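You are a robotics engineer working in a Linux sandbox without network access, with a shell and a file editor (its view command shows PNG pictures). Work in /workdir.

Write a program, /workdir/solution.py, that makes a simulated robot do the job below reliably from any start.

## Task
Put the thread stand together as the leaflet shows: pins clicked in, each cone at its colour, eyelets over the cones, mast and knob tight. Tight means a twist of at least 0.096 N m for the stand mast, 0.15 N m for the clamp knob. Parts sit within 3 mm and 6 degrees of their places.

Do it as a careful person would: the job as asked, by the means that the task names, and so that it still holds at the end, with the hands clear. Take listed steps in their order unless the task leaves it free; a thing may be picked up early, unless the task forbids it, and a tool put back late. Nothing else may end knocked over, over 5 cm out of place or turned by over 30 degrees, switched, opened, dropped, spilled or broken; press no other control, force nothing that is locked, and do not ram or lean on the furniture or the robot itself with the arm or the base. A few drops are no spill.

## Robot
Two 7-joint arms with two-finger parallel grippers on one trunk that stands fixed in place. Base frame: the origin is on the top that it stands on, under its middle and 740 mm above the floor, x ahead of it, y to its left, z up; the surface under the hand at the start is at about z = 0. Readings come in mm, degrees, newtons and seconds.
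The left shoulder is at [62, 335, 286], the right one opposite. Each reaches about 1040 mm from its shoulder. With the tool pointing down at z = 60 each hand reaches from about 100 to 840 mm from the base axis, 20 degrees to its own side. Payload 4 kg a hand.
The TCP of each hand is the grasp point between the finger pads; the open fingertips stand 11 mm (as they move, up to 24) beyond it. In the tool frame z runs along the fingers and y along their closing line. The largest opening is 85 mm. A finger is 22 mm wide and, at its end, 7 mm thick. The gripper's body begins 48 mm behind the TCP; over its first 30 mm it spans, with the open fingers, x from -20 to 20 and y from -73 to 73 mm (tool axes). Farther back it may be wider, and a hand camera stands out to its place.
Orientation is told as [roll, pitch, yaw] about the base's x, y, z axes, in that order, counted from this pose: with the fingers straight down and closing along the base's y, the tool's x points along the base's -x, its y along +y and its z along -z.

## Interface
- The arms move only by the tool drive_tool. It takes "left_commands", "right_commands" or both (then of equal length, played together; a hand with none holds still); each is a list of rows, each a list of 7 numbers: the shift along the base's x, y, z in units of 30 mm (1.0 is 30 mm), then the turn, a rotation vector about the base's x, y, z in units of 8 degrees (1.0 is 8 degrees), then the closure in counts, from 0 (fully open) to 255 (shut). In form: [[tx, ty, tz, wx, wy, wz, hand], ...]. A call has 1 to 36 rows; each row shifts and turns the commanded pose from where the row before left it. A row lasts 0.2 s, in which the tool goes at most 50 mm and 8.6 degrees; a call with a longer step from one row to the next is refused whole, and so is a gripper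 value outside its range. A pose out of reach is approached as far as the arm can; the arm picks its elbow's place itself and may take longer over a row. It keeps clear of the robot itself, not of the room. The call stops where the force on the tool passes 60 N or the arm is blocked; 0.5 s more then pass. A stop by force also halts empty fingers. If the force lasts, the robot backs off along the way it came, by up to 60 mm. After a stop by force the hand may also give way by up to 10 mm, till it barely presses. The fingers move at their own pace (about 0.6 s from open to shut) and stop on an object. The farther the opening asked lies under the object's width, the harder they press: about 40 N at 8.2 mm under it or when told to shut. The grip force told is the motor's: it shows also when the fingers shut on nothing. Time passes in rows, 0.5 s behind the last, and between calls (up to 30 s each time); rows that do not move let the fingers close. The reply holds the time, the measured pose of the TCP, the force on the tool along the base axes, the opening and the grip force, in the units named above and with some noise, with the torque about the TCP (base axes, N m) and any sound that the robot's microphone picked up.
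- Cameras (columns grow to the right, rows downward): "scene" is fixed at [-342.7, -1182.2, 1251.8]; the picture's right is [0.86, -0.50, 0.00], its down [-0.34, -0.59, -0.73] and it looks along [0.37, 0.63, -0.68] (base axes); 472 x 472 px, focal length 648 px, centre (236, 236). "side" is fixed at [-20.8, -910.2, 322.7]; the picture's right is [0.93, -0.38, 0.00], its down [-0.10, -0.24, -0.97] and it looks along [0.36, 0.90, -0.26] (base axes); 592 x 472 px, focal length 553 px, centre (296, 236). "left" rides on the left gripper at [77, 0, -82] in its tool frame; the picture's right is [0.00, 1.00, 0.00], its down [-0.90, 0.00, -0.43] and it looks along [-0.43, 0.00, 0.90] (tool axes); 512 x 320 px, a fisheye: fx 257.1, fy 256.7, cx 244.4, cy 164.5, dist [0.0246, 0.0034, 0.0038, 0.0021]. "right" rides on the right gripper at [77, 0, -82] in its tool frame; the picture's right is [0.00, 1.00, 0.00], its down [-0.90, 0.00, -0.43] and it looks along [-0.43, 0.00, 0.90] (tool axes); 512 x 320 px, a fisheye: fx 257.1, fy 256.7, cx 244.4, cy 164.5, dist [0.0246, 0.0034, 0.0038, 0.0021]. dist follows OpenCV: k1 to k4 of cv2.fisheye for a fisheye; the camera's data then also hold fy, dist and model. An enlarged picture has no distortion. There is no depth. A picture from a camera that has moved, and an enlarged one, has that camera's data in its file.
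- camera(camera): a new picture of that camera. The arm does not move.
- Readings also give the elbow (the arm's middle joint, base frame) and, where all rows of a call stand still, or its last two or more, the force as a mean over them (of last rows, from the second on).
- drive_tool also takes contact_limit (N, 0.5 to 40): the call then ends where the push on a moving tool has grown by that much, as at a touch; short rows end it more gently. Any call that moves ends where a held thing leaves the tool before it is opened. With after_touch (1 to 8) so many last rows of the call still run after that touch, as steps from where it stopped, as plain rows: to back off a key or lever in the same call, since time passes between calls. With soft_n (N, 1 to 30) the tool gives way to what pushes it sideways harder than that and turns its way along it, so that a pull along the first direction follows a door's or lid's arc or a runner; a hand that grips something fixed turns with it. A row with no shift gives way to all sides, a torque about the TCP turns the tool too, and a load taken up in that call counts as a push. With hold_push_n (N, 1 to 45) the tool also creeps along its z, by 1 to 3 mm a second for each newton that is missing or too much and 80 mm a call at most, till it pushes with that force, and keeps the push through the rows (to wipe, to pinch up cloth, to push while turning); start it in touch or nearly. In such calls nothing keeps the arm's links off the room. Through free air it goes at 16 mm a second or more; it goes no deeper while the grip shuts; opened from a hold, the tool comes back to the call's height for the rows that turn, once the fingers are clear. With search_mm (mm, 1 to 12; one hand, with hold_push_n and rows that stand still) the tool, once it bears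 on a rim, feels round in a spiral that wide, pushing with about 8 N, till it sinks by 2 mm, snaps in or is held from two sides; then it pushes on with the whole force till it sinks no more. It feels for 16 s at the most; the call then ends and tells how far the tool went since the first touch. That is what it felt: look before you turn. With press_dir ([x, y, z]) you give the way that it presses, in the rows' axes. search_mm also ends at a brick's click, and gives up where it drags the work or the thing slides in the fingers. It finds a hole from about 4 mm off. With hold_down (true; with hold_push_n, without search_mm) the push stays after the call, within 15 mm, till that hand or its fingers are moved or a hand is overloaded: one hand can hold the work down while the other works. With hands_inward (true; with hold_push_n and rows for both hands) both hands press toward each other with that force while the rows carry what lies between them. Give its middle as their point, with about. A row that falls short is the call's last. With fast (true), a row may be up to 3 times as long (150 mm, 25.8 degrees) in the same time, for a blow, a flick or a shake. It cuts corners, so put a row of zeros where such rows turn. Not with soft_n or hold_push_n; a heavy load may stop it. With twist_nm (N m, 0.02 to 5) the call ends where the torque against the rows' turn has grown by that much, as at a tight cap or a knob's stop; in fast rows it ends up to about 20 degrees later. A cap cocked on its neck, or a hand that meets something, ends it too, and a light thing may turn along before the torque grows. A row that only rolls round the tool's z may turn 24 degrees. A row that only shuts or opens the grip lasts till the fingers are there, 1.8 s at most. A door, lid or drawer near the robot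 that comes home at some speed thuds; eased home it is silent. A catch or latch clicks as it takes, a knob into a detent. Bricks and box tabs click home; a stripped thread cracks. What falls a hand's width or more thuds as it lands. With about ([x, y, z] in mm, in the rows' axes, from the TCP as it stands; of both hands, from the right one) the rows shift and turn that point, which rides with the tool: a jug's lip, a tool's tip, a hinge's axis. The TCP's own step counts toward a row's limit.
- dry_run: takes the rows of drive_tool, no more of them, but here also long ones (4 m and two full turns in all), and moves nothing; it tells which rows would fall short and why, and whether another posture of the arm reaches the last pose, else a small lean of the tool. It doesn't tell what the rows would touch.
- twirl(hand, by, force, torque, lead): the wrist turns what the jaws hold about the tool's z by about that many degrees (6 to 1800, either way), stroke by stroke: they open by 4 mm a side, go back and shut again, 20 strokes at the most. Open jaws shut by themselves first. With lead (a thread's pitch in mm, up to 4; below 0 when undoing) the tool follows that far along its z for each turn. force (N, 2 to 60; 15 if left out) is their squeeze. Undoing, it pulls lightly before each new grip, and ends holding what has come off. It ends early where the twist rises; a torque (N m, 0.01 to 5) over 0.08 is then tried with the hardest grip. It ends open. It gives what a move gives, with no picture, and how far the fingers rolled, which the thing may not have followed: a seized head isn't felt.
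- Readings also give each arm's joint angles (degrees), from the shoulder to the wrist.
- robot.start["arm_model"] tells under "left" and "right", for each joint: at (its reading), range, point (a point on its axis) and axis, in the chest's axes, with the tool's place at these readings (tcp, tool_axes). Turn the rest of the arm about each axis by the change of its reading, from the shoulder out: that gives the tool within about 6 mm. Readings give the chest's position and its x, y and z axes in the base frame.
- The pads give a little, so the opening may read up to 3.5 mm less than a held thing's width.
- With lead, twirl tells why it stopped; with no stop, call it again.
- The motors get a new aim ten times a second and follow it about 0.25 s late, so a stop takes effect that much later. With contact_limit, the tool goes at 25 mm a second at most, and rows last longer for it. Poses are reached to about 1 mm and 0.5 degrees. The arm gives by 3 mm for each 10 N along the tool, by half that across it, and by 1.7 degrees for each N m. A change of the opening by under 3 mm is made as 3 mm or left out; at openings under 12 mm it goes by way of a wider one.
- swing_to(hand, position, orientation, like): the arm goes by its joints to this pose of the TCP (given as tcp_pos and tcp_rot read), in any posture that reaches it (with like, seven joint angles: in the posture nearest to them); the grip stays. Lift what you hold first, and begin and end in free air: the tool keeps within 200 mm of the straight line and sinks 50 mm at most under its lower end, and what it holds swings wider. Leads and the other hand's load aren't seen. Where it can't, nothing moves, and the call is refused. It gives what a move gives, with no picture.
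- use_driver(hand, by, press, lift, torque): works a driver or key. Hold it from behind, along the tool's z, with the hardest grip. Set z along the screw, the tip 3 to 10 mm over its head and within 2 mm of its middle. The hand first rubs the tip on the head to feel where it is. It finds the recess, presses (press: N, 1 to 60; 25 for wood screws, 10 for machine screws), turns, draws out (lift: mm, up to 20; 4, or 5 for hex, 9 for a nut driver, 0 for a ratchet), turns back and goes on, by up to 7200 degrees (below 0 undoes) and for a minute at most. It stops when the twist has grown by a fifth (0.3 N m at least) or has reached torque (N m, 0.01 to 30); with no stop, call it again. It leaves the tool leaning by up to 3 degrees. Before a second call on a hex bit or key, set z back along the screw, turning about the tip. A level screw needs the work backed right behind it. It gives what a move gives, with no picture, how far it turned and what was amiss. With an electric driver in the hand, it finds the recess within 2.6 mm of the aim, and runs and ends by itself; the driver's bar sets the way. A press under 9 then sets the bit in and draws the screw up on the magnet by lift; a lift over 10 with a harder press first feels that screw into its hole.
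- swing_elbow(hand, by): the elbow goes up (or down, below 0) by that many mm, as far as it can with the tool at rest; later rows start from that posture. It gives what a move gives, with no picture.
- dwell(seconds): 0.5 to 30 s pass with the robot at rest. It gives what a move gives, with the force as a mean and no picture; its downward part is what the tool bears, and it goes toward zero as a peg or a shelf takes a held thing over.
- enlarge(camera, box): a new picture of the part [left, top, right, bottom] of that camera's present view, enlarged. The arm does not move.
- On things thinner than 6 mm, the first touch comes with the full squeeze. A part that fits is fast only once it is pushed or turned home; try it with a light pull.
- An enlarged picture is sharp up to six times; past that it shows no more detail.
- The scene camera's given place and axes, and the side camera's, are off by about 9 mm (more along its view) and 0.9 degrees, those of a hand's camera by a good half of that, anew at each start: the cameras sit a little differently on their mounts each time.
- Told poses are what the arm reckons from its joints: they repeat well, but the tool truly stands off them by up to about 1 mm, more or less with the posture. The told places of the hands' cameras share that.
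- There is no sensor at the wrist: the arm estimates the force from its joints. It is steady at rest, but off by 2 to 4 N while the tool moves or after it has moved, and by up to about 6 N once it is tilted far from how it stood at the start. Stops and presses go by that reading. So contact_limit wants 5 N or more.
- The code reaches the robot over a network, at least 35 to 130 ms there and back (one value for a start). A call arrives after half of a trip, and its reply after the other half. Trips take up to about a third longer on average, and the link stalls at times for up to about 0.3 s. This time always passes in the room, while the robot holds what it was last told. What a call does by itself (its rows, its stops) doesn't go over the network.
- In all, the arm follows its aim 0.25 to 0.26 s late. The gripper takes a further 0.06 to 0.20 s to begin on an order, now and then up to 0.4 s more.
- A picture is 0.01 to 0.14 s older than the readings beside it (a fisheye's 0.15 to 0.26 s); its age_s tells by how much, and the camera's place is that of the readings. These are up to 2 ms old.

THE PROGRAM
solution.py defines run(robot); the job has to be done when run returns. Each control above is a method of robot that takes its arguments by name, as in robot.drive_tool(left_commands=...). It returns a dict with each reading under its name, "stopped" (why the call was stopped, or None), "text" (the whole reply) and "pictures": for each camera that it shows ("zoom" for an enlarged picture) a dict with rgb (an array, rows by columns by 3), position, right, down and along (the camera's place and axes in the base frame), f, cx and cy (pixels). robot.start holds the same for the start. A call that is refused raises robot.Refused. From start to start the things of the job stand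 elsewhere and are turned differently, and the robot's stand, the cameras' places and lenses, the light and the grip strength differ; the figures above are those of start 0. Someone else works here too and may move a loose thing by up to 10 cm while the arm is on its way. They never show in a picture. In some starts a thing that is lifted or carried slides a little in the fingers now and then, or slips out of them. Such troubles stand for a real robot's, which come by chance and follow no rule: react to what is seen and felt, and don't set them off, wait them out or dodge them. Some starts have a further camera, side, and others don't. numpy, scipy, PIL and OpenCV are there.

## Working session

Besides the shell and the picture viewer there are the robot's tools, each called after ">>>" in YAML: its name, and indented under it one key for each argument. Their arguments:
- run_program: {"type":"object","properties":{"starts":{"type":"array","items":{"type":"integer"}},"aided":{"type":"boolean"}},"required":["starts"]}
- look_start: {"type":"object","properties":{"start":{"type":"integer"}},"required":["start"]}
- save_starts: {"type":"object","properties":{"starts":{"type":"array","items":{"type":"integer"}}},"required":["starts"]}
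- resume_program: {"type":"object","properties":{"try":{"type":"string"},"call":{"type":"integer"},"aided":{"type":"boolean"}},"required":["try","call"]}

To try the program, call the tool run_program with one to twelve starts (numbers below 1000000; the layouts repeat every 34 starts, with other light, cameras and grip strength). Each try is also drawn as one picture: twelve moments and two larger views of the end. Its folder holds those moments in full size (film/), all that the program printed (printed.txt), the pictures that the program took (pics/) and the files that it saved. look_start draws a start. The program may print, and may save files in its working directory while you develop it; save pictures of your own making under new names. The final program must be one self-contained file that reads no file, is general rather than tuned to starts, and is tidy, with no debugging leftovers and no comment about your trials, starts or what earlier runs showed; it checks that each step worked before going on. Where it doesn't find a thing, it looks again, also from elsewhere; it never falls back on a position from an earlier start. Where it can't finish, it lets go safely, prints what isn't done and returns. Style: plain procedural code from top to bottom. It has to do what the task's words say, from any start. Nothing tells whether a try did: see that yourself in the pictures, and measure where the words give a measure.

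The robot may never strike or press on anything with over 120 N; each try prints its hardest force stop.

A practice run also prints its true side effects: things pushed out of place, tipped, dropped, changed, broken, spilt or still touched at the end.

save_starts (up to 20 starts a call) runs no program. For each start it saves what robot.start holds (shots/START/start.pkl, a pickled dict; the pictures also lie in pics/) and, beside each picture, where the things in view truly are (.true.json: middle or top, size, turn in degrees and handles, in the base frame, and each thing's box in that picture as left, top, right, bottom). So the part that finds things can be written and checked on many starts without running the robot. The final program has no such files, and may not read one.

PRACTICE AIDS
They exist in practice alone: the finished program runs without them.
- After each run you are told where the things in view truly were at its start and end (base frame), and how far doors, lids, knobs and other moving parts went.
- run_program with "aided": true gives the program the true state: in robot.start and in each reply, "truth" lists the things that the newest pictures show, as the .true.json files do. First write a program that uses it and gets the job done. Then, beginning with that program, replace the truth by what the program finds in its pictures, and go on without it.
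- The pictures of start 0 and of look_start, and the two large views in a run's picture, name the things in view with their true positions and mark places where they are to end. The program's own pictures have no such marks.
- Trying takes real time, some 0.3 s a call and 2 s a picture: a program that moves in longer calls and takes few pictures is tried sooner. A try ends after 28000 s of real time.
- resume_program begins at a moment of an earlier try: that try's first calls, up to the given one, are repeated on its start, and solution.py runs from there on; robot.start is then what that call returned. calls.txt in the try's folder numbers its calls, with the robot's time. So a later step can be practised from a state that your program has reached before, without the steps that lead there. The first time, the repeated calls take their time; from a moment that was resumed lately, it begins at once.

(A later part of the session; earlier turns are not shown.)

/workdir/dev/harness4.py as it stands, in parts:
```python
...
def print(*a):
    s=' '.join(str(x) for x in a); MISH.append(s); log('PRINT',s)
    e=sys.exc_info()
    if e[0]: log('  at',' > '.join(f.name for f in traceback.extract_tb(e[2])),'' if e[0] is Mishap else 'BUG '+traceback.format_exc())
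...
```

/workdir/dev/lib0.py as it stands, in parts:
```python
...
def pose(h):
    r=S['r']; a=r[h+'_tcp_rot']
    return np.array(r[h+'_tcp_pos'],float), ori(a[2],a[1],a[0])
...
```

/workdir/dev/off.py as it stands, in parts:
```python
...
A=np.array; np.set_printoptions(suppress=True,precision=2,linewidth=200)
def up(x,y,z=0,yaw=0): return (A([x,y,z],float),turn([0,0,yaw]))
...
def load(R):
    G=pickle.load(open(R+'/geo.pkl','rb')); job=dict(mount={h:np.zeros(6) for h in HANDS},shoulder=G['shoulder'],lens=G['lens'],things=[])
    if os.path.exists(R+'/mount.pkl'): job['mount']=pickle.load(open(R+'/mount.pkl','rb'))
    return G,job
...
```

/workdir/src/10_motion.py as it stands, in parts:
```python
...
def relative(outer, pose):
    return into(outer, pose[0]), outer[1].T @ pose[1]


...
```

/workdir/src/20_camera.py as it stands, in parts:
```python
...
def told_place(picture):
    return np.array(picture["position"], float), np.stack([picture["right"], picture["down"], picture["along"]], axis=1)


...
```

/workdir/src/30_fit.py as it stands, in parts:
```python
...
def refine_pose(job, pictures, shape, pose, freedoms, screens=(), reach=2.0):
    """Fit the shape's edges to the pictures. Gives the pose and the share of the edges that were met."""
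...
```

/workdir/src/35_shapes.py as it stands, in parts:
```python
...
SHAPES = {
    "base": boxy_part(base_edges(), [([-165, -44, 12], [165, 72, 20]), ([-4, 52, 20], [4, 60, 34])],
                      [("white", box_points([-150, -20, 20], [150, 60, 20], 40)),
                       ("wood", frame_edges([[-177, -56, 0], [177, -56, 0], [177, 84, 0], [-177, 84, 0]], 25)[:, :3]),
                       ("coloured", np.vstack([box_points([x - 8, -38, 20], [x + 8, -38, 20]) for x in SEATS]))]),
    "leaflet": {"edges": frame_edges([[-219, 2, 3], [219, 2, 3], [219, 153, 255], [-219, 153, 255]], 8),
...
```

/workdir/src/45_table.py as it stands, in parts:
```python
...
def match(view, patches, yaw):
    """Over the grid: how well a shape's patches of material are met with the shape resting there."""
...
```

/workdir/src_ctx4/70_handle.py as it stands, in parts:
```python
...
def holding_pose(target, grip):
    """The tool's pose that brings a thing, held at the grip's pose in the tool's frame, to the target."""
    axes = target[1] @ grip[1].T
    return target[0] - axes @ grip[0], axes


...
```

```bash
cd /workdir && cat src/20_camera.py src/30_fit.py src/40_calibrate.py; cat runs/053_start169/pics/254_zoom.json; head -30 dev/off.py
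```

```text
# Cameras

def told_place(picture):
    return np.array(picture["position"], float), np.stack([picture["right"], picture["down"], picture["along"]], axis=1)


def camera_of(picture, mount):
    """The picture's camera, corrected by how it truly sits on its mount."""
    axes = told_place(picture)[1]
    return {"place": picture["position"] + axes @ mount[:3], "axes": axes @ turn(mount[3:]),
            "focus": np.array([picture["f"], picture.get("fy", picture["f"])]),
            "centre": np.array([picture["cx"], picture["cy"]]) - 0.5, "dist": picture.get("dist")}


def project(camera, points):
    seen = (points - camera["place"]) @ camera["axes"]
    if camera["dist"] is None:
        scale = 1.0 / np.maximum(seen[..., 2], 1e-6)
    else:
        aside = np.maximum(np.hypot(seen[..., 0], seen[..., 1]), 1e-9)
        angle = np.minimum(np.arctan2(aside, seen[..., 2]), 1.6)
        scale = angle * np.polyval([*camera["dist"][::-1], 1.0], angle ** 2) / aside
    return seen[..., :2] * scale[..., None] * camera["focus"] + camera["centre"]


def hand_camera(job, hand, pose=None):
    """The hand's camera with the tool at a pose, or where it is now, without taking a picture."""
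    pose = pose or tool_pose(job, hand)
    picture = job["lens"][hand]
    camera = camera_of(picture, job["mount"][hand])
    return dict(camera, place=out_of(pose, into(picture["tool"], camera["place"])),
                axes=pose[1] @ picture["tool"][1].T @ camera["axes"])


def take_picture(job, hand, points=None, margin=0.0):
    """A picture from the resting hand: its whole view, or enlarged to show the points with a margin in mm.

    The camera's place is reckoned from the tool's readings, so that what it measures agrees with them."""
    if points is None:
        picture = call(job, "camera", camera=hand)["pictures"][hand]
    else:
        camera = hand_camera(job, hand)
        points = np.atleast_2d(points)
        pixels = project(camera, points)
        reach = margin * camera["focus"][0] / np.linalg.norm(points - camera["place"], axis=1)[:, None]
        low = np.clip((pixels - reach).min(axis=0), [30, 0], [420, 280])
        high = np.clip((pixels + reach).max(axis=0), low + 40, [460, 320])
        picture = call(job, "enlarge", camera=hand, box=[int(v) for v in (*low, *high)])["pictures"]["zoom"]
    picture = dict(picture, hand=hand, tool=tool_pose(job, hand), opening=job["now"][hand + "_opening"])
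    lens = job["lens"].setdefault(hand, picture)
    place, axes = joined(picture["tool"], relative(lens["tool"], told_place(lens)))
    return dict(picture, position=place, right=axes[:, 0], down=axes[:, 1], along=axes[:, 2])


# Fitting outlines to pictures

def circle(centre, radius, count=48, start=0.0, span=360.0):
    """Points and tangents of a level circle or arc."""
    angle = np.radians(start + span * (np.arange(count) + 0.5) / count)
    outward = np.stack([np.cos(angle), np.sin(angle), 0 * angle], axis=1)
    return np.hstack([np.asarray(centre, float) + radius * outward, np.cross(UP, outward)])


def line(start, end, spacing):
    start, end = np.array(start, float), np.array(end, float)
    count = max(1, round(np.linalg.norm(end - start) / spacing))
    points = start + (end - start) * (np.arange(count)[:, None] + 0.5) / count
    return np.hstack([points, np.tile(unit(end - start), (count, 1))])


def hidden_by_part(profile, points, eye, margin):
    """Which points (in the part's frame) lie behind a turned part as seen from the eye."""
    radii, heights = np.array(profile, float).T
    levels = np.linspace(heights[0] + 0.2, heights[-1] - 0.2, 50)
    rays = eye - points
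    share = (levels - points[:, 2:]) / np.where(np.abs(rays[:, 2:]) < 1e-6, 1e-6, rays[:, 2:])
    aside = np.linalg.norm(points[:, None, :2] + share[..., None] * rays[:, None, :2], axis=2)
    return ((share > 0) & (share < 1) & (aside < np.interp(levels, heights, radii) + margin)).any(axis=1)


def hidden_by_box(low, high, points, eye):
    rays = np.where(np.abs(eye - points) < 1e-6, 1e-6, eye - points)
    a, b = (np.array(low) - points) / rays, (np.array(high) - points) / rays
    return np.maximum(np.minimum(a, b).max(axis=1), 0.0) < np.minimum(np.maximum(a, b).min(axis=1), 1.0)


def fingertip(opening):
    """How far the fingertips stand beyond the TCP at an opening."""
    return math.sqrt(57.5 ** 2 - (opening / 2.0 - 5.5) ** 2) - 33.0


def gripper_boxes(opening):
    """The fingers, their links and the body as boxes in the tool's frame."""
    half, tip = min(opening, 85.0) / 2.0, fingertip(min(opening, 85.0))
    fingers = [([-11, half, tip - 40], [11, half + 13.5, tip]), ([-19, half + 2, -66], [19, half + 34, tip - 40]),
               ([-19, 20, -92], [19, 66 + half / 4.5, -62])]
    fingers = [box for low, high in fingers for box in ((low, high), ([low[0], -high[1], low[2]], [high[0], -low[1], high[2]]))]
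    return np.array(fingers + [([-20, -42, -100], [20, 42, -48])], float)


def hidden_by_fingers(picture, points, eye):
    points, eye = into(picture["tool"], points), into(picture["tool"], eye)
    return np.any([hidden_by_box(low - [1.5, 0.8, 1.5], high + [1.5, 0.8, 1.5], points, eye)
                   for low, high in gripper_boxes(picture["opening"])], axis=0)


def turned_outline(shape, eye):
    """Edges that a turned part shows to an eye, both in the part's frame: its silhouette and its rings."""
    profile = np.array([(0.0, shape["profile"][0][1]), *shape["profile"], (0.0, shape["profile"][-1][1])], float)
    pieces = np.diff(profile, axis=0)
    normals = unit(np.stack([pieces[:, 1], -pieces[:, 0]], axis=1))
    limit = (normals[:, 0] * profile[:-1, 0] + normals[:, 1] * (profile[:-1, 1] - eye[2]))
    lean = normals[:, 0] * math.hypot(eye[0], eye[1])
    edges = [circle([0, 0, z], r) for r, z in shape["rings"]]
    for k in range(1, len(pieces)):
        if tuple(profile[k]) not in shape["rings"]:
            rim = circle([0, 0, profile[k, 1]], profile[k, 0], 64)
            toward = np.cos(np.arctan2(rim[:, 1], rim[:, 0]) - math.atan2(eye[1], eye[0]))
            edges.append(rim[(lean[k - 1] * toward > limit[k - 1]) != (lean[k] * toward > limit[k])])
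        if abs(limit[k]) < abs(lean[k]):
            for side in (-1, 1):
                outward = turn([0, 0, heading(eye) + side * math.degrees(math.acos(limit[k] / lean[k]))])[:, 0]
                edges.append(line(*[r * outward + z * UP for r, z in profile[k:k + 2]], 2.0))
    edges = np.vstack(edges)
    return edges[~hidden_by_part(shape["profile"], edges[:, :3], eye, -0.25)]


def visible_edges(picture, camera, shape, pose, screens):
    """The shape's edges (in its own frame) that show in the picture; screens are other things that may hide them."""
    edges = shape["edges"] if "edges" in shape else turned_outline(shape, into(pose, camera["place"]))
    for kind, foot in shape.get("bears", ()):
        edges = np.vstack([edges, turned_outline(SHAPES[kind], into(pose, camera["place"]) - foot)[::2] + [*foot, 0, 0, 0]])
    points = out_of(pose, edges[:, :3])
    pixels = project(camera, points)
    keep = (pixels > 6).all(axis=1) & (pixels < np.array(picture["rgb"].shape[1::-1]) - 7).all(axis=1)
    keep &= ~hidden_by_fingers(picture, points, camera["place"])
    for screen, where in screens:
        behind, eye = into(where, points), into(where, camera["place"])
        keep &= ~(hidden_by_box(*screen["box"], behind, eye) if "box" in screen
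                  else hidden_by_part(screen["profile"], behind, eye, 1.5))
    return edges[keep]


def edge_pixels(camera, edges, pose):
    pixels = project(camera, out_of(pose, edges[:, :3]))
    along = unit(project(camera, out_of(pose, edges[:, :3] + 0.1 * edges[:, 3:])) - pixels + 1e-9)
    return pixels, along[:, ::-1] * [1, -1]


def sample(image, pixels):
    flat = pixels.reshape(-1, pixels.shape[-2], 2).astype(np.float32)
    values = [cv2.remap(image, flat[k:k + 30000], None, cv2.INTER_LINEAR, borderMode=cv2.BORDER_REPLICATE)
              for k in range(0, len(flat), 30000)]
    return np.concatenate(values).reshape(pixels.shape[:-1] + image.shape[2:])


def slopes(picture, blur):
    """Slopes of brightness and two colour differences along the picture's axes, relative to the brightness."""
    blur, known = round(2.0 * blur) / 2.0, picture.setdefault("slopes", {})
    if blur not in known:
        if len(known) > 1:
            known.clear()
        rgb = cv2.GaussianBlur(picture["rgb"].astype(np.float32), (0, 0), blur)
        mixed = rgb @ np.float32([[0.33, -1.0, -0.5], [0.34, 0.0, 1.0], [0.33, 1.0, -0.5]])
        level = cv2.blur(cv2.blur(mixed[..., 0], (61, 61)), (61, 61))[..., None] + 15.0
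        known[blur] = [cv2.Sobel(mixed, cv2.CV_32F, dx, 1 - dx) * (blur / 3.2) / level for dx in (1, 0)]
    return known[blur]


def contrast(slope, pixels, normals):
    """Size of the step across the normals at the pixels."""
    return np.linalg.norm(sample(slope[0], pixels) * normals[..., :1] + sample(slope[1], pixels) * normals[..., 1:], axis=-1)


def nearest_edges(slope, pixels, normals, reach):
    """Offset along each normal to the best edge within reach, and that edge's contrast."""
    offsets = np.linspace(-reach, reach, int(4 * reach) + 1)
    across = pixels[:, None] + offsets[:, None] * normals[:, None]
    strength = np.mean([contrast(slope, across + k * normals[:, None, ::-1] * [1, -1], normals[:, None])
                        for k in (-1.5, 0.0, 1.5)], axis=0)
    peak = (strength[:, 1:-1] >= strength[:, :-2]) & (strength[:, 1:-1] >= strength[:, 2:])
    best = 1 + (np.sqrt(strength[:, 1:-1]) * peak * np.exp(-(offsets[1:-1] / reach) ** 2)).argmax(axis=1)
    before, at, after = (strength[np.arange(len(best)), best + k] for k in (-1, 0, 1))
    fine = np.clip(0.5 * (before - after) / np.minimum(before - 2 * at + after, -1e-9), -0.5, 0.5)
    return offsets[best] + fine * (offsets[1] - offsets[0]), at * peak.any(axis=1)


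def nudged(pose, change):
    """The pose shifted by change[:3], turned by change[3:6] and stretched along its y by change[6:] per cent."""
    return pose[0] + change[:3], turn(change[3:6]) @ pose[1] * [1.0, 1.0 + change[6:].sum() / 100.0, 1.0]


def about(axis, point, pose):
    """The freedom of a pose to turn round an axis through a point."""
    return np.r_[np.radians(np.cross(axis, pose[0] - point)), axis]


def search_pose(job, pictures, shape, pose, freedoms, grids, screens=()):
    """The pose on a grid of changes along the freedoms at which the shape's edges show best."""
    changes = np.stack(np.meshgrid(*grids), axis=-1).reshape(-1, len(grids)) @ freedoms
    turns = Rotation.from_rotvec(changes[:, 3:], degrees=True).as_matrix()
    score = np.zeros(len(changes))
    for picture in pictures:
        camera = camera_of(picture, job["mount"][picture["hand"]])
        edges = visible_edges(picture, camera, shape, pose, screens)
        edges = edges[::1 + len(edges) // 250]
        if len(edges) < 8:
            continue
        scale = camera["focus"][0] / np.linalg.norm(pose[0] - camera["place"])
        slope = slopes(picture, max(1.0, 0.4 * scale * (grids[0][1] - grids[0][0])))
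        points = (edges[:, :3] @ pose[1].T) @ turns.transpose(0, 2, 1) + (pose[0] + changes[:, None, :3])
        strength = contrast(slope, project(camera, points), edge_pixels(camera, edges, pose)[1])
        score += np.tanh(strength / 0.15).sum(axis=1)
    return nudged(pose, changes[score.argmax()])


def refine_pose(job, pictures, shape, pose, freedoms, screens=(), reach=2.0):
    """Fit the shape's edges to the pictures. Gives the pose and the share of the edges that were met."""
    views = [(p, camera_of(p, job["mount"][p["hand"]]), slopes(p, 1.0)) for p in pictures]
    share = 0.0
    for narrowing in (1.0, 0.7, 0.5, 0.35, 0.25, 0.25):
        rows, misses, weights, met = [], [], [], []
        for picture, camera, slope in views:
            edges = visible_edges(picture, camera, shape, pose, screens)
            if len(edges) < 8:
                continue
            pixels, normals = edge_pixels(camera, edges, pose)
            scale = camera["focus"][0] / np.linalg.norm(pose[0] - camera["place"])
            window = max(2.5, reach * narrowing * scale)
            offset, strength = nearest_edges(slope, pixels, normals, window)
            moved = [project(camera, out_of(nudged(pose, 0.1 * way), edges[:, :3])) - pixels for way in freedoms]
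            rows.append(10.0 * (np.array(moved) * normals).sum(axis=2).T)
            misses.append(offset)
            weights.append(np.tanh(strength / 0.1) ** 2 / (1.0 + (offset / (0.4 * window)) ** 2))
            met.append((np.abs(offset) < max(1.2, 0.3 * scale)) & (strength > 0.04))
        if not rows:
            return pose, 0.0
        rows, misses, weights = np.vstack(rows), np.concatenate(misses), np.concatenate(weights)
        weighted = rows.T * weights
        step = np.linalg.solve(weighted @ rows + 0.5 * np.eye(len(freedoms)), weighted @ misses)
        pose, share = nudged(pose, step @ freedoms), float(np.concatenate(met).mean())
    return pose, share


def fit_mount(job, hand, pictures, base):
    """Correct how the hand's camera sits, so that all its pictures agree on one base.

    Gives that base and the mean miss of its outline in pixels."""
    shape, sights = SHAPES["base"], []
    for picture in pictures:
        pose, share = refine_pose(job, [picture], shape, base, TURNING_ON_TABLE)
        if share < 0.8:
            along = np.r_[picture["along"], 0, 0, 0]
            for width, count in ((24.0, 13), (6.0, 9)):
                shifts, turns = np.linspace(-width, width, count), np.linspace(-width, width, 5) / 6.0
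                pose = search_pose(job, [picture], shape, base if width > 6 else pose, np.vstack([TURNING_ON_TABLE, along]),
                                   [shifts, shifts, turns, 6.0 * turns])
        pose, share = refine_pose(job, [picture], shape, pose, np.eye(6), reach=4.0)
        camera = camera_of(picture, job["mount"][hand])
        points = visible_edges(picture, camera, shape, pose, ())[::4, :3]
        if share > 0.5:
            sights.append((picture, points, project(camera, out_of(pose, points))))
    if not sights:
        return base, np.inf

    def misses(values):
        pose = nudged(base, values[6:] @ TURNING_ON_TABLE)
        found = [project(camera_of(picture, values[:6]), out_of(pose, points)) - pixels for picture, points, pixels in sights]
        return np.concatenate([np.vstack(found).ravel(), values[:6] / [3.0, 3.0, 6.0, 0.3, 0.3, 0.3]])

    fit = least_squares(misses, np.r_[job["mount"][hand], 0, 0, 0], loss="soft_l1")
    job["mount"][hand] = fit.x[:6]
    return nudged(base, fit.x[6:] @ TURNING_ON_TABLE), np.abs(fit.fun[:-6]).mean() * len(pictures) / len(sights)
{"position": [401.1, -255.9, 117.2], "right": [-0.706, -0.7082, 0.0081], "down": [-0.6355, 0.6385, 0.4341], "along": [-0.3126, 0.3012, -0.9009], "f": 955.9, "cx": 259.3, "cy": 185.7, "age_s": 0.229}import glob,pickle,time,sys,os
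for f in sorted(glob.glob('/workdir/src/*.py')): exec(compile(open(f).read(),f,'exec'))
A=np.array; np.set_printoptions(suppress=True,precision=2,linewidth=200)
def up(x,y,z=0,yaw=0): return (A([x,y,z],float),turn([0,0,yaw]))
RUNS=sorted(glob.glob('/workdir/runs/019_*'))
def load(R):
    G=pickle.load(open(R+'/geo.pkl','rb')); job=dict(mount={h:np.zeros(6) for h in HANDS},shoulder=G['shoulder'],lens=G['lens'],things=[])
    if os.path.exists(R+'/mount.pkl'): job['mount']=pickle.load(open(R+'/mount.pkl','rb'))
    return G,job
def tbase(G):
    t=[t for t in G['truth'] if t['name']=='stand base'][0]; R=turn([0,0,t['yaw']]); return (A([*t['centre'][:2],0])-14*R[:,1],R)
def overlay(job,pic,shape,pose,im=None,col=(0,255,0)):
    cam=camera_of(pic,job['mount'][pic['hand']]); e=visible_edges(pic,cam,shape,pose,()); im=pic['rgb'].copy() if im is None else im
    for u,v in project(cam,out_of(pose,e[:,:3])): cv2.circle(im,(int(round(u*8)),int(round(v*8))),5,col,-1,cv2.LINE_AA,3)
    return im
def mont(ims,cols,path='/workdir/tmp/m.png',scale=1):
    ims=[np.dstack([i]*3) if i.ndim==2 else i for i in ims]; ims=[np.clip(i*255,0,255).astype(np.uint8) if i.dtype!=np.uint8 else i for i in ims]
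    ims+=[ims[0]*0]*(-len(ims)%cols); M=np.vstack([np.hstack(ims[k:k+cols]) for k in range(0,len(ims),cols)])
    cv2.imwrite(path,cv2.resize(M,None,fx=scale,fy=scale,interpolation=cv2.INTER_AREA)[...,::-1])
```

```bash
cd /workdir && cat > dev/z1.py <<'EOF'
exec(open('/workdir/dev/off.py').read())
import json,re
def pics(R):
    calls=[l.split() for l in open(R+'/calls.txt')]; ens=[int(c[0]) for c in calls if c[3]=='enlarge']
    fs=sorted(glob.glob(R+'/pics/*_zoom.png'),key=lambda f:int(os.path.basename(f).split('_')[0])); return dict(zip(ens,fs))
def pic(job,f,h,op):
    d=json.load(open(f[:-3]+'json')); p={k:(A(v) if isinstance(v,list) else v) for k,v in d.items()}
    p['rgb']=cv2.imread(f)[...,::-1].copy(); L=job['lens'][h]; rel=relative(L['tool'],told_place(L))
    p.update(hand=h,opening=op,tool=holding_pose(told_place(p),rel)); return p
if __name__=='__main__':
  for R in sys.argv[1:]:
    R='/workdir/runs/'+R; P=pics(R); job=pickle.load(open(sorted(glob.glob(R+'/job*.pkl'))[-1],'rb')); print(R[-12:],job['mount'])
    out=''
    for l in open(R+'/log.txt'):
        m=re.search(r'PICK pad (\w+) (\[.*?\]) yaw,pitch (.*)',l)
        if m: 
            if out: print(out)
            h=m[1]; out=f'  {h[0]} {m[2]} {m[3]}'
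        m=re.match(r'\[(\d+) \d+\] fit pad \[(.*?)\].*share (.*)',l)
        if m and int(m[1]) in P:
            p=pic(job,P[int(m[1])],h,74); pose=up(*[float(x) for x in m[2].split()])
            for _ in range(2): pose,s=refine_pose(job,[p],SHAPES['pad'],pose,np.eye(6)[:3],(),1.5)
            out+=f" | tz {p['tool'][0][2]:.1f} z {pose[0][2]:.1f} s {m[3]}>{s:.2f}"
        if out and ('ease' in l or 'PRINT' in l and 'pad' in l): out+=' '+l.strip()[-16:]
    print(out)
EOF
python3 dev/z1.py 053_start169 053_start158 053_start172 053_start173 053_start164 053_start170 053_start171 053_start174 053_start168 053_start166
```

```text
053_start169 {'left': array([-0.74,  8.91, -1.78,  0.02,  0.31,  0.55]), 'right': array([ 5.02, -3.38,  3.94, -0.07,  0.32,  0.56])}
  l [ 347.2 -201.8    0. ] [135.  -0.] | tz 125.3 z -1.7 s 0.94>0.95 | tz 35.8 z -1.6 s 0.87>0.98  ease 3 53.2 0.5  hold of the pad
  l [ 347.8 -202.5    0. ] [45. -0.] | tz 126.3 z -1.6 s 0.90>0.91 | tz 35.7 z -1.6 s 0.80>0.98  hold of the pad
  l [ 295.6 -302.5    0. ] [105.  -0.] | tz 127.1 z -1.8 s 0.86>0.93 | tz 35.9 z -1.8 s 0.70>0.96  hold of the pad
  r [ 310.  -431.8    0. ] [165.  -5.] | tz 125.6 z -0.3 s 0.99>0.99 | tz 36.0 z -0.2 s 0.95>0.95  ease 1 53.5 2.2
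  l [ 350.3 -205.     0. ] [150.  -0.] | tz 126.7 z -1.9 s 0.92>0.96 | tz 35.6 z -1.9 s 0.79>0.98  ease 3 53.5 0.4  hold of the pad
  l [ 350.6 -206.7    0. ] [30. -0.] | tz 126.8 z -1.1 s 0.94>0.95 | tz 35.3 z -1.8 s 0.75>0.98  ease 2 53.2 1.4 of the left hand
  l [ 349.2 -206.7    0. ] [45. -0.] | tz 125.8 z -1.6 s 0.90>0.91 | tz 35.8 z -1.4 s 0.81>0.99  hold of the pad
  l [ 353.1 -211.1    0. ] [105.  -0.] | tz 124.1 z -1.3 s 0.94>0.95 | tz 35.1 z -1.6 s 0.75>0.98  hold of the pad
  l [ 365.4 -208.7    0. ] [180.  -0.] | tz 123.9 z -1.5 s 0.98>0.97 | tz 35.4 z -1.9 s 0.53>0.96  hold of the pad
  l [ 365.5 -211.5    0. ] [45. -0.] | tz 125.8 z -1.7 s 0.95>0.95 | tz 35.6 z -1.5 s 0.84>0.99  hold of the pad
  l [ 376.9 -223.6    0. ] [150.  -0.] | tz 126.1 z -1.9 s 0.93>0.97 | tz 35.9 z -1.7 s 0.79>0.99  ease 2 53.5 1.1 of the left hand
  l [ 381.8 -216.7    0. ] [165.  -0.] | tz 126.4 z -1.4 s 0.97>0.97 | tz 35.8 z -1.8 s 0.74>1.00  hold of the pad de bar, the knob
053_start158 {'left': array([-1.15, -1.63, -3.34,  0.36,  0.22,  0.71]), 'right': array([ -2.59,   2.68, -14.51,  -0.08,  -0.52,   0.15])}
  r [ 560.5 -449.6    0. ] [180.  -0.] | tz 125.9 z -0.9 s 0.97>0.98 | tz 35.5 z -0.5 s 0.94>0.95  ease 3 53.1 0.5  hold of the pad
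  r [ 413.5 -257.     0. ] [-165.   -0.] | tz 125.9 z -0.2 s 0.95>0.93 | tz 35.5 z -0.4 s 0.95>0.97  ease 2 53.5 3.0
  r [ 562.  -452.5    0. ] [180.  -0.] | tz 125.1 z -0.7 s 0.98>0.98 | tz 35.0 z -0.6 s 0.91>0.95  ease 2 54.1 2.8
  r [ 310.1 -457.4    0. ] [150.  -5.] | tz 127.0 z -0.4 s 0.95>0.98 | tz 36.5 z -0.0 s 0.98>0.97  ease 3 52.8 1.2 f the right hand
  r [ 310.4 -460.     0. ] [150.  -5.] | tz 126.0 z -0.4 s 0.98>0.98 | tz 36.5 z -0.2 s 0.96>0.97  ease 1 54.1 2.7 f the right hand
  l [ 196.6 -299.1    0. ] [135.  -0.] | tz 125.9 z 0.3 s 0.90>0.90 | tz 35.6 z 0.6 s 1.00>0.99  ease 1 53.5 1.7
053_start172 {'left': array([ 2.92, -6.72,  0.49,  0.31, -0.37,  0.08]), 'right': array([-1.33,  1.48, -0.19,  0.16, -0.56,  0.01])}
  r [ 624.7 -296.6    0. ] [180.  -0.] | tz 125.3 z -0.5 s 0.95>0.95 | tz 35.5 z -0.3 s 0.94>0.95  ease 3 53.1 0.3  hold of the pad
  r [ 625.1 -297.5    0. ] [-120.   -0.] | tz 126.0 z -0.8 s 0.94>0.95 | tz 35.7 z 1.2 s 0.02>0.02 not where it was
  l [ 353.6 -183.6    0. ] [120.  -0.] | tz 125.3 z -0.1 s 0.93>0.94 | tz 35.5 z 0.2 s 0.97>0.96  ease 1 54.0 2.7
  l [ 290.  -293.4    0. ] [105.  -0.] | tz 125.8 z -0.2 s 0.96>0.98 | tz 35.3 z -0.1 s 0.96>0.96  ease 1 53.7 2.7
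  r [ 285.4 -438.8    0. ] [150. -10.] | tz 126.5 z 0.1 s 0.95>0.95 | tz 37.2 z 0.4 s 0.99>1.00  ease 1 53.7 2.5
  r [ 556.2 -303.6    0. ] [180. -15.] | tz 126.0 z -0.3 s 0.92>0.92 | tz 38.4 z 0.2 s 0.97>0.97  ease 1 53.7 1.8
053_start173 {'left': array([ 6.61,  2.23,  2.23, -0.2 , -0.06, -0.43]), 'right': array([-0.79, -4.33, -7.5 ,  0.51, -0.24, -0.31])}
  r [ 675.7 -407.7    0. ] [180.  -0.] | tz 125.9 z 0.3 s 0.98>0.96 | tz 35.6 z 0.4 s 0.98>0.97  ease 1 53.2 2.4
  r [ 406.1 -266.6    0. ] [-165.   -0.] | tz 125.2 z -0.1 s 0.96>0.96 | tz 35.1 z -0.1 s 0.96>0.96  ease 2 52.9 3.0
  l [136.3 -57.6   0. ] [105.  -0.] | tz 125.3 z -0.4 s 0.95>0.95 | tz 35.3 z -0.1 s 0.96>0.97  ease 1 54.0 2.2
  r [ 269.8 -363.2    0. ] [165. -10.] | tz 125.8 z -0.1 s 0.97>0.97 | tz 37.0 z -0.0 s 0.99>0.99  ease 1 54.3 2.2 f the right hand
  l [ 303.9 -190.8   16.6] [ 89. -15.] | tz 140.4 z 19.4 s 0.88>0.25 | tz 53.2 z 18.8 s 1.00>0.18  ease 1 54.0 1.6
  l [ 348.8 -263.2    0. ] [120.  -0.] | tz 125.1 z -0.3 s 0.98>0.98 | tz 34.9 z -0.1 s 1.00>0.99  ease 2 54.0 1.9
053_start164 {'left': array([-1.24,  1.38,  1.47, -0.2 , -0.35, -0.4 ]), 'right': array([ 0.65, -2.38, -8.39,  0.25,  0.2 , -0.11])}
  r [ 408.8 -478.3    0. ] [150.  -0.] | tz 125.4 z -0.1 s 0.98>0.98 | tz 35.4 z -0.2 s 0.98>0.97  ease 2 53.1 5.8 f the right hand
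  r [ 408.7 -477.     0. ] [150.  -0.] | tz 125.4 z -0.2 s 0.96>0.95 | tz 36.1 z -0.0 s 0.97>0.97  ease 1 54.1 1.9
  l [ 332.3 -252.8    0. ] [120.  -0.] | tz 126.3 z 1.5 s 0.97>0.48 | tz 36.2 z 0.4 s 0.97>0.94  ease 1 53.6 2.4
  l [187.  -96.8   0. ] [105.  -0.] | tz 125.9 z 0.2 s 0.91>0.90 | tz 35.9 z 0.4 s 0.98>0.98  ease 1 53.6 2.0
  l [  89.9 -175.6    0. ] [135.  -0.] | tz 125.6 z -0.1 s 0.95>0.96 | tz 35.3 z 0.2 s 0.95>0.95  ease 2 53.6 1.8
053_start170 {'left': array([-2.08, -1.11, -0.84,  0.05, -0.12, -0.74]), 'right': array([ 0.39,  1.41, -4.27, -0.24, -0.3 , -0.05])}
  r [ 388.5 -281.2    0. ] [-165.   -0.] | tz 125.7 z -0.7 s 0.96>0.95 | tz 35.6 z -0.3 s 0.95>0.95  ease 1 54.0 2.7
  r [ 331.5 -453.7    0. ] [150.  -0.] | tz 126.2 z -0.6 s 0.97>0.97 | tz 35.8 z -0.1 s 0.98>0.98  ease 1 54.0 2.8
  l [ 212.  -243.7    0. ] [105.  -0.] | tz 126.6 z -1.0 s 0.91>0.91 | tz 35.1 z -0.6 s 0.99>0.99  ease 1 54.0 2.7
  r [ 217.3 -374.2    0. ] [165. -20.] | tz 123.7 z -0.3 s 0.94>0.94 | tz 37.7 z -0.4 s 0.97>0.97  ease 1 54.0 2.6
053_start171 {'left': array([ -0.57, -10.  ,   5.08,   0.05,  -0.19,  -0.12]), 'right': array([-2.37,  0.06, -0.67,  0.34,  0.28,  0.23])}
  l [ 218.4 -210.2    0. ] [105.  -0.] | tz 126.2 z -0.7 s 0.95>0.95 | tz 35.8 z -0.4 s 0.97>0.97  ease 1 53.6 1.4
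  l [112.4 -78.7   0. ] [90. -0.] | tz 125.1 z -0.8 s 0.93>0.95 | tz 34.8 z -0.3 s 0.94>0.95  ease 1 53.3 1.8
  l [ 181.  -325.8    0. ] [-165.   -5.] | tz 125.9 z -0.7 s 0.98>0.98 | tz 35.8 z -0.3 s 0.96>0.95  ease 1 53.3 2.1
  l [  74.2 -196.7    0. ] [-150.   -0.] | tz 125.6 z -0.2 s 0.98>0.96 | tz 35.4 z -0.0 s 0.95>0.96  ease 1 54.1 1.2
053_start174 {'left': array([-2.14, -2.91, -1.8 , -0.12, -0.04,  0.07]), 'right': array([-2.41, -2.89,  2.59,  0.63, -0.16, -0.94])}
  r [ 386.8 -126.6    0. ] [-135.   -0.] | tz 125.3 z -0.1 s 0.95>0.95 | tz 35.2 z -0.1 s 0.99>0.99  ease 1 53.3 2.1
  l [ 364.6 -242.7    0. ] [120.  -0.] | tz 127.3 z -0.0 s 0.97>0.45 | tz 36.2 z -1.2 s 0.99>0.37  ease 1 53.5 2.6
  r [ 413.3 -362.5    0. ] [45. -0.] | tz 126.1 z -0.0 s 0.98>0.98 | tz 35.5 z 0.2 s 0.98>0.98  ease 2 53.5 3.3
  r [ 149.7 -384.8    0. ] [150. -30.] | tz 119.5 z 0.6 s 0.89>0.90 | tz 38.4 z 0.6 s 0.66>0.94  ease 1 53.5 2.7
053_start168 {'left': array([ 2.31, -5.03, -0.82, -0.12, -0.26,  0.1 ]), 'right': array([-2.44, -2.66,  0.64, -0.19,  0.24,  0.41])}
  r [ 386.7 -451.5    0. ] [165.  -0.] | tz 126.3 z 0.2 s 0.99>0.99 | tz 35.8 z 0.6 s 0.98>0.97  ease 2 54.0 2.5
  l [212.8 -86.9   0. ] [150.  -0.] | tz 125.7 z 2.6 s 0.95>0.33 | tz 35.3 z 0.7 s 0.99>0.74  ease 1 53.6 2.3
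  r [ 411.1 -348.9    0. ] [45. -0.] | tz 126.5 z 0.2 s 0.98>0.98 | tz 36.1 z 0.6 s 0.99>1.00  ease 1 53.6 1.9
  l [ 108.6 -105.6    0. ] [90. -0.] | tz 126.8 z 0.2 s 0.95>0.95 | tz 36.2 z 0.1 s 0.96>0.94  ease 1 53.6 2.2
053_start166 {'left': array([-6.92,  6.97,  9.96,  0.18, -0.17, -0.28]), 'right': array([-4.69,  1.94, -5.25,  0.01,  0.04, -0.06])}
  r [ 298.7 -620.9    0. ] [150.  -0.] | tz 125.7 z -0.3 s 0.95>0.96 | tz 35.1 z 0.1 s 0.99>0.99  ease 1 53.6 2.3
  r [ 372.5 -374.2    0. ] [180.  -0.] | tz 126.2 z 0.4 s 0.98>0.98 | tz 35.7 z 0.3 s 0.96>0.97  ease 1 53.6 1.8
  r [ 322.6 -463.9    0. ] [150.  -0.] | tz 125.8 z -0.1 s 0.98>0.98 | tz 35.1 z 0.2 s 0.99>0.98  ease 1 53.3 1.5
  l [ 219.8 -240.1    0. ] [135.  -0.] | tz 125.2 z 0.0 s 0.94>0.94 | tz 36.1 z 0.0 s 0.98>0.64  ease 1 53.6 2.3
```

```bash
cd /workdir && cut -c1-330 runs/043_start139/log.txt | head -30; ls -d runs/04[3-8]* | tr '\n' ' '; ls dev | tr '\n' ' '; grep -n "def fit_on_table" -A14 src/*.py | cut -d- -f3-; grep -n "def fit_freely" -A16 src/*.py | cut -d- -f3-; grep -n "def floor_under" -A8 src/*.py | cut -d- -f3-; grep -n "def on_base" -A6 src/*.py | cut -d- -f3-
```

```text
[5 951]    drive r [ 675.4 -408.1   25.6] [ -0.2   0.1 180. ] F[ 0.2 -0.2  1. ] op 51.6/4.7 q[-7, 58, 0, 65, 0, 56, 7] ['stopped in row 4 (right hand): the held thing left the tool; the commanded pose is now the measured one']
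[7 954]    drive r [ 675.5 -408.2   26. ] [ -0.2   0.2 180. ] F[-0.9 -0.8  2.2] op 50.0/10.7 q[-7, 58, 0, 65, 0, 56, 7] ['stopped in row 1 (right hand): the held thing left the tool; the commanded pose is now the measured one']
[8 956] A [675.2, -408.2, 25.7] 0>43.2/22.4z6 53>62.4/0.1z-0 53>53.6/2.2z1 53>53.6/2.5z1 49.5>51.6/4.7z1 53>51.6/19.8z2 46>50.0/10.7z2 53>62.4/0.2z2
[13 964]    drive r [ 675.1 -408.1   25.7] [ -0.2   0.1 180. ] F[-1.  -0.5  1.7] op 52.8/4.5 q[-7, 58, 0, 65, 0, 56, 7] ['stopped in row 4 (right hand): the held thing left the tool; the commanded pose is now the measured one']
[15 967] B [675.3, -408.0, 25.7] 74>74.4/0.1z2 74>74.4/0.0z2 58>58.4/0.0z2 54.5>55.2/1.5z2 51>52.8/4.5z2 47>49.2/6.6z4 53>53.6/2.0z0
[18 972] C [674.9, -408.4, 25.6] 74>73.6/0.1z0 45>47.2/9.2z4 53>54.0/2.0z1
[23 980] D [675.0, -408.4, 25.8] 74>73.6/0.0z1 0>42.8/21.6z4 47>49.2/6.8z0 50>49.2/6.4z0 53>53.6/1.9z0
[30 992] dz1.5 [676.1, -409.6, 31.3] 74>73.6/0.1z0 0>0.0/16.0z7 53>52.8/0.1z1 64>63.6/0.1z1 0>0.0/16.3z3 53>52.8/0.0z1
[37 1005] dz-2.5 [677.6, -408.5, 32.3] 74>74.0/0.1z1 0>0.0/15.7z8 53>53.2/0.2z1 64>64.3/0.0z1 0>0.0/16.4z2 53>53.2/0.0z0
[46 1020] dx2.0 [679.2, -405.4, 31.7] 74>74.4/0.0z0 74>74.4/0.0z0 0>0.0/16.3z8 53>53.2/0.1z0 64>64.0/0.0z0 0>0.0/20.8z0 53>52.8/0.0z0
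[53 1033] dx-4.0 [675.1, -408.5, 31.7] 74>73.6/0.0z0 0>0.0/16.3z7 53>52.8/0.0z-0 64>63.6/0.1z-0 0>0.0/15.9z3 53>52.8/0.0z0
runs/043_start139 runs/045_start142 runs/045_start143 runs/045_start144 runs/045_start145 runs/045_start146 runs/045_start147 runs/045_start148 runs/045_start149 runs/045_start150 runs/045_start151 runs/046_start5 runs/048_start5 E G L c1.py cal1.py cal2.py d0.py d1.py d2.py d3.py d4.py d5.py e1.py e10.py e11.py e12.py e13.py e14.py e2.py e3.py e4.py e5.py e6.py e7.py e8.py e9.py ends.py f0.py f1.py falls.txt falls40.txt g0.py g1.py g2.py h1.py h2.py h3.py h4.py h5.py h9.py harness0.py harness1.py harness2.py harness3.py harness4.py k1.py k2.py k3.py k4.py k5.py l1.py l2.py l3.py lay.py lib0.py lib1.py lint.py lp.py m.py mont.py off.py p1.py p2.py p3.py p4.py p5.py p6.py p7.py p8.py pk.py q1.py q2.py q3.py q4.py res.py s1.py sl.py sub.py t1.py t2.py t3.py t4.py t5.py t6.py t7.py t8.py tr.py v1.py v2.py v3.py x1.py x10.py x11.py x12.py x13.py x14.py x15.py x16.py x17.py x2.py x3.py x4.py x5.py x6.py x7.py x8.py x9.py z1.py src/45_table.py:154:def fit_on_table(job, pictures, shape, pose, width, screens=()):
    """Seek the shape's edges within a width round a pose and fit them. Gives the pose and the share of edges met."""
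    freedoms, grids = ON_TABLE, [np.linspace(-width, width, 21)] * 2
    if "round" not in shape or abs(pose[1][2, 2]) < 0.99:
        swing = math.degrees(width / max(shape["size"] / 2.0, 30.0))
        freedoms = np.vstack([ON_TABLE, about(UP, middle_of(shape, pose), pose)])
        grids = [np.linspace(-width, width, 13)] * 2 + [np.linspace(-swing, swing, 9)]
    pose = search_pose(job, pictures, shape, pose, freedoms, grids, screens)
    return refine_pose(job, pictures, shape, pose, freedoms, screens, 0.3 + width / 5.0)


def set_free(job, pictures, shape, pose, share, screens):
    """Where a fit on the table leaves many edges unmet, the shape may also lean or lie higher. Gives the better fit."""
    free = (pose, share)
    for reach in (7.0, 4.0) if share < 0.8 else ():
src/45_table.py:174:def fit_freely(job, pictures, shape, pose, width, screens=()):
    return set_free(job, pictures, shape, *fit_on_table(job, pictures, shape, pose, width, screens), screens)


def fit_in_rack(job, pictures, shape, pose, screens):
    """The same for a rod that has fallen back into the rack and may lean in its hole."""
    leans = np.eye(6)[[3, 4]]
    pose = search_pose(job, pictures, shape, pose, leans, [np.linspace(-6.0, 6.0, 25)] * 2, screens)
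    return refine_pose(job, pictures, shape, pose, np.vstack([ON_TABLE, leans]), screens, 1.2)


def in_base(job, shape, pose):
    """Whether the shape would reach into the stand's base, where nothing can be."""
    solid, (low, high) = into(job["base"]["pose"], out_of(pose, shape["solid"])), np.array(BASE_BLOCK["box"])
    return shape is not SHAPES["base"] and bool(((solid > low + [3, 4, -9]) & (solid < high - [3, 4, 4])).all(axis=1).any())


src/45_table.py:121:def floor_under(job, points):
    """The height of what a thing would rest on at the points: the base's top or the table."""
    beside = np.abs(into(job["base"]["pose"], points) - [0.0, 14.0, 0.0]) - [165.0, 58.0, np.inf]
    return BASE_TOP * (beside.max(axis=-1) < 0.0)


def free_cells(job, view, shape, taken, floor, margin):
    """The cells at which a shape could rest on this floor, within the table's edges and away from points already taken."""
    grid, taken = view["grid"], taken[(taken[:, 2] > floor + 2.0) & (taken[:, 2] < floor + 60.0)]
src/50_space.py:18:def on_base(job, thing):
    """Whether a loose thing rests on the base, wholly or in part."""
    solid = solid_of(job, thing)
    return bool(floor_under(job, solid[solid[:, 2] < BASE_TOP + 12.0]).any())


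def seated(job, seat=None):
```

```bash
cd /workdir; grep -n "PRINT\|FIND\|found\|SPOTF\|PICK pin\|fit pin\|PUT\|SHOVE\|MAKE\|free pin" runs/053_start158/log.txt | sed -n '10,112p' | sed 's/^[0-9]*://;s/array//' | cut -c1-125
```

```text
[183 270] PICK pin right [ 495.1 -344.     6. ] yaw,pitch [-135.   -0.]
[186 274] fit pin [ 495.4 -344.9    6. ] -90.0 d [ 0.3 -0.9  0. ] share 0.82
[191 283] fit pin [ 495.7 -344.6    6. ] -90.0 d [0.3 0.3 0. ] share 0.84
[200 297] PRINT the pin at the blue mark: the pin slipped out of the right hand
[200 297] FIND AGAIN pin
[209 310] SPOTF pin (([ 180.2, -148.4,   17.3]), -8, 77) 0.27 cpu 9
[224 343] SPOTF pin (([ 170.8, -152.1,    2.5]), -11, 74) 0.27 cpu 9
[224 343] free pin [ 179.9 -147.    17.3] -8.7 tilt 76.8 d [-0.3  1.4  0. ] share 0.27
[236 370] free pin [ 277.9 -150.4    0.2] -91.8 tilt 3.2 d [ 8.   5.4 -5. ] share 0.13
[282 432] SPOTF pin (([233.4, -91.2,  23.5]), -92, 90) 0.42 cpu 31
[294 480] SPOTF pin (([ 51.6, -44.7,   0. ]), 0, 0) 0.38 cpu 9
[312 528] SPOTF pin (([  1.6, -67.9,   0. ]), 0, 0) 0.06 cpu 3
[312 528] free pin [ 50.8 -40.    0. ] 0.0 tilt 0.0 d [-0.7  4.6  0. ] share 0.17
[312 528] SPOTF pin (([233.4, -91.2,  23.5]), -92, 90) 0.40 cpu 34
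[326 579] SPOTF pin (([ 50.6, -44. ,   0.6]), 0, 1) 0.33 cpu 9
[343 624] SPOTF pin (([ -9.3, -72.4,   0. ]), 0, 0) 0.05 cpu 3
[343 624] free pin [ 50.3 -40.9   0.2] 0.0 tilt 4.5 d [-0.3  3.1 -0.4] share 0.20
[380 671] SPOTF pin (([233.4, -92.3,  19.2]), -87, 89) 0.35 cpu 28
[395 724] SPOTF pin (([ 50.2, -44.9,   0. ]), 0, 0) 0.35 cpu 8
[413 771] SPOTF pin (([ -3.3, -57.2,   0.1]), 0, 2) 0.06 cpu 3
[413 771] free pin [ 42.3 -38.8   5.2] -0.1 tilt 2.4 d [-8.   6.1  5.2] share 0.21
[413 771] SPOTF pin (([ 229.8, -169.9,   18.7]), 83, 88) 0.35 cpu 27
[427 825] SPOTF pin (([ 170.1, -151.9,    2.5]), -12, 73) 0.37 cpu 8
[442 858] SPOTF pin (([ 171.1, -151.7,    2.5]), -7, 75) 0.23 cpu 9
[442 858] free pin [ 170.7 -153.2    2.5] -11.3 tilt 73.4 d [ 0.6 -1.3  0. ] share 0.46
[442 858]   found pin table [ 170.7 -153.2    2.5] 73
[449 881] PICK pin left [ 170.7 -153.2    2.5] yaw,pitch [171.1 -30. ]
[452 888] fit pin [ 175.8 -154.2    2.5] -9.4 d [ 5.1 -1.   0. ] share 0.30
[454 894] fit pin [ 173.3 -153.2    2.5] -9.5 d [-2.5  1.   0. ] share 0.25
[454 894] PRINT the pin at the blue mark: the pin is not where it was
[454 894] FIND AGAIN pin
[471 924] SPOTF pin (([  37.5, -251.2,    0. ]), 0, 0) 0.30 cpu 8
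[485 963] SPOTF pin (([ -20.4, -285.7,    0. ]), 0, 0) 0.02 cpu 4
[485 963] free pin [  33.2 -253.3    0. ] 0.0 tilt 0.0 d [-4.3 -2.1  0. ] share 0.18
[499 988] free pin [ 276.9 -150.7    0.1] -91.8 tilt 1.8 d [ 7.   5.1 -5. ] share 0.13
[536 1039] SPOTF pin (([233.6, -91.6,  23.5]), -92, 90) 0.41 cpu 22
[545 1075] SPOTF pin (([ 50.6, -44.5,   0. ]), 0, 0) 0.37 cpu 9
[562 1120] SPOTF pin (([ -3.9, -75.4,   0.1]), 0, 2) 0.05 cpu 4
[562 1120] free pin [ 42.6 -38.4   3.1] -0.1 tilt 2.4 d [-8.1  6.1  3.1] share 0.18
[562 1120] SPOTF pin (([235.5, -68.9,  23.5]), -93, 90) 0.41 cpu 23
[576 1170] SPOTF pin (([280.9,  85.6,  20. ]), 0, 0) 0.60 cpu 8
[593 1208] SPOTF pin (([343.1, -23.3,  20.1]), -124, 90) 0.13 cpu 10
[593 1208] free pin [280.1  81.7  16.9] -0.1 tilt 2.5 d [-0.8 -3.9 -3.1] share 0.19
[625 1253] SPOTF pin (([233.4, -91.4,  23.5]), -92, 90) 0.42 cpu 30
[637 1301] SPOTF pin (([ 50.6, -45.1,   0. ]), 0, 0) 0.31 cpu 9
[655 1347] SPOTF pin (([ -9.2, -72.2,   0. ]), 0, 0) 0.05 cpu 4
[655 1347] free pin [ 42.9 -38.6   6.1] -0.0 tilt 2.3 d [-7.6  6.5  6.1] share 0.18
[655 1347] SPOTF pin (([233.4, -91.4,  23.5]), -92, 90) 0.39 cpu 31
[669 1399] SPOTF pin (([ 51.6, -44.6,   0. ]), 0, 0) 0.37 cpu 8
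[683 1437] SPOTF pin (([ -27.2, -125.3,    0. ]), 0, 0) 0.03 cpu 4
[683 1437] free pin [ 46.2 -40.    0. ] 0.0 tilt 0.0 d [-5.4  4.6  0. ] share 0.13
[683 1437]   found pin table [280.1  81.7  16.9] 2
[685 1445] PICK pin left [280.1  81.7  16.9] yaw,pitch [120.  -0.]
[688 1449] fit pin [284.8  75.9  16.9] -0.1 d [ 4.7 -5.8  0. ] share 0.50
[690 1454] fit pin [281.9  80.   16.9] -0.1 d [-2.8  4.1  0. ] share 0.30
[690 1454] PRINT the pin at the blue mark: the pin is not where it was
[690 1454] FIND AGAIN pin
[699 1467] SPOTF pin (([241.6, 129.7,   8.3]), 178, 91) 0.28 cpu 9
[708 1490] SPOTF pin (([354.2,  71.2,   0.1]), 0, 2) 0.13 cpu 10
[708 1490] free pin [245.2 127.9   8.3] 177.3 tilt 90.9 d [ 3.6 -1.8  0. ] share 0.72
[722 1521] free pin [ 277.3 -150.5    0.1] -91.8 tilt 2.7 d [ 7.4  5.3 -5. ] share 0.12
[770 1587] SPOTF pin (([-20.8,  63.7,   0. ]), 0, 0) 0.37 cpu 26
[788 1650] SPOTF pin (([ 147.7, -114.6,    0. ]), 0, 0) 0.29 cpu 4
[803 1681] SPOTF pin (([234.5, -32.2,  16.7]), 0, 3) 0.14 cpu 9
[803 1681] free pin [ 150.  -114.2    0. ] -0.0 tilt 0.5 d [2.2 0.3 0. ] share 0.05
[803 1681] SPOTF pin (([-20.8,  63.7,   0. ]), 0, 0) 0.37 cpu 25
[821 1748] SPOTF pin (([ 154. , -120.6,    0. ]), 0, 0) 0.32 cpu 4
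[836 1780] SPOTF pin (([ 169.9, -152.9,    2.5]), -12, 76) 0.20 cpu 8
[836 1780] free pin [ 159.2 -117.7    0. ] 0.0 tilt 0.0 d [5.2 2.8 0. ] share 0.09
[864 1823] SPOTF pin (([ 536.6, -605.6,    0. ]), 0, 0) 0.42 cpu 22
[873 1862] SPOTF pin (([ 717.1, -421. ,    0. ]), 0, 0) 0.20 cpu 4
[882 1885] SPOTF pin (([ 765. , -497.3,    0. ]), 0, 1) 0.05 cpu 4
[882 1885] free pin [ 717.  -418.1    0.8] -0.0 tilt 1.9 d [-0.2  2.8  0.8] share 0.10
[882 1885] SPOTF pin (([235.1, -69. ,  23.5]), -93, 90) 0.41 cpu 21
[896 1934] SPOTF pin (([ 174.6, -146.9,   23.5]), -5, 90) 0.27 cpu 8
[908 1961] SPOTF pin (([ 317.8, -216. ,    0. ]), 0, 0) 0.21 cpu 9
[908 1961] free pin [ 174.3 -154.2   22.5] 175.0 tilt 93.0 d [-0.3 -7.3 -1. ] share 0.22
[908 1961]   found pin table [ 317.8 -216.     0. ] 0
[911 1977] PICK pin right [ 317.8 -216.     0. ] yaw,pitch [-150.   -0.]
[914 1980] fit pin [ 319.4 -209.2    0. ] 0.0 d [1.6 6.8 0. ] share 0.05
[914 1980] PRINT the pin at the blue mark: the pin is not where it was
[914 1980] FIND AGAIN pin
[923 1993] SPOTF pin (([ 174. , -151.2,   23.5]), -3, 90) 0.32 cpu 9
[935 2023] SPOTF pin (([ 170.6, -151.8,    2.5]), -8, 75) 0.28 cpu 9
[935 2023] free pin [ 175.2 -152.5   23.5] -2.0 tilt 90.0 d [ 1.2 -1.3  0. ] share 0.23
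[944 2048] free pin [ 277.7 -150.9    0.1] -91.8 tilt 2.6 d [ 7.7  4.8 -5. ] share 0.14
[990 2110] SPOTF pin (([235.5, -60. ,  23.5]), -94, 90) 0.42 cpu 30
[999 2156] SPOTF pin (([ 169.6, -152.2,    2.5]), -13, 73) 0.35 cpu 8
[1011 2184] SPOTF pin (([ 161.9, -150.7,    2.5]), -11, 78) 0.14 cpu 8
[1011 2184] free pin [ 170.7 -153.2    2.9] -8.7 tilt 72.3 d [ 1.  -1.   0.3] share 0.46
[1011 2184] SPOTF pin (([233.8, -70.8,  21.3]), 84, 92) 0.40 cpu 30
[1026 2239] SPOTF pin (([280.7,  84.1,  20. ]), 0, 0) 0.51 cpu 9
[1040 2274] SPOTF pin (([350.9, 120.6,  18.9]), -178, 90) 0.16 cpu 10
[1040 2274] free pin [280.4  82.7  17. ] -0.1 tilt 1.9 d [-0.3 -1.4 -3. ] share 0.19
[1074 2324] SPOTF pin (([233.5, -92.2,  19.4]), -86, 90) 0.36 cpu 28
[1089 2375] SPOTF pin (([ 51.4, -45.1,   0. ]), 0, 0) 0.38 cpu 9
[1110 2426] SPOTF pin (([ -4.4, -73. ,   0. ]), 0, 0) 0.05 cpu 3
[1110 2426] free pin [ 51.2 -39.3   0.9] 0.0 tilt 2.3 d [-0.2  5.8  0.9] share 0.16
[1110 2426] SPOTF pin (([ 231.2, -169.9,   23.5]), 88, 90) 0.34 cpu 25
[1124 2479] SPOTF pin (([ 169.8, -152.2,    2.5]), -12, 74) 0.38 cpu 8
[1139 2512] SPOTF pin (([ 265.3, -169. ,   29.6]), -10, 106) 0.26 cpu 8
[1139 2512] free pin [ 170.8 -151.3    2.5] -13.0 tilt 74.0 d [1.  0.9 0. ] share 0.45
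[1139 2512]   found pin table [ 170.8 -151.3    2.5] 74
```

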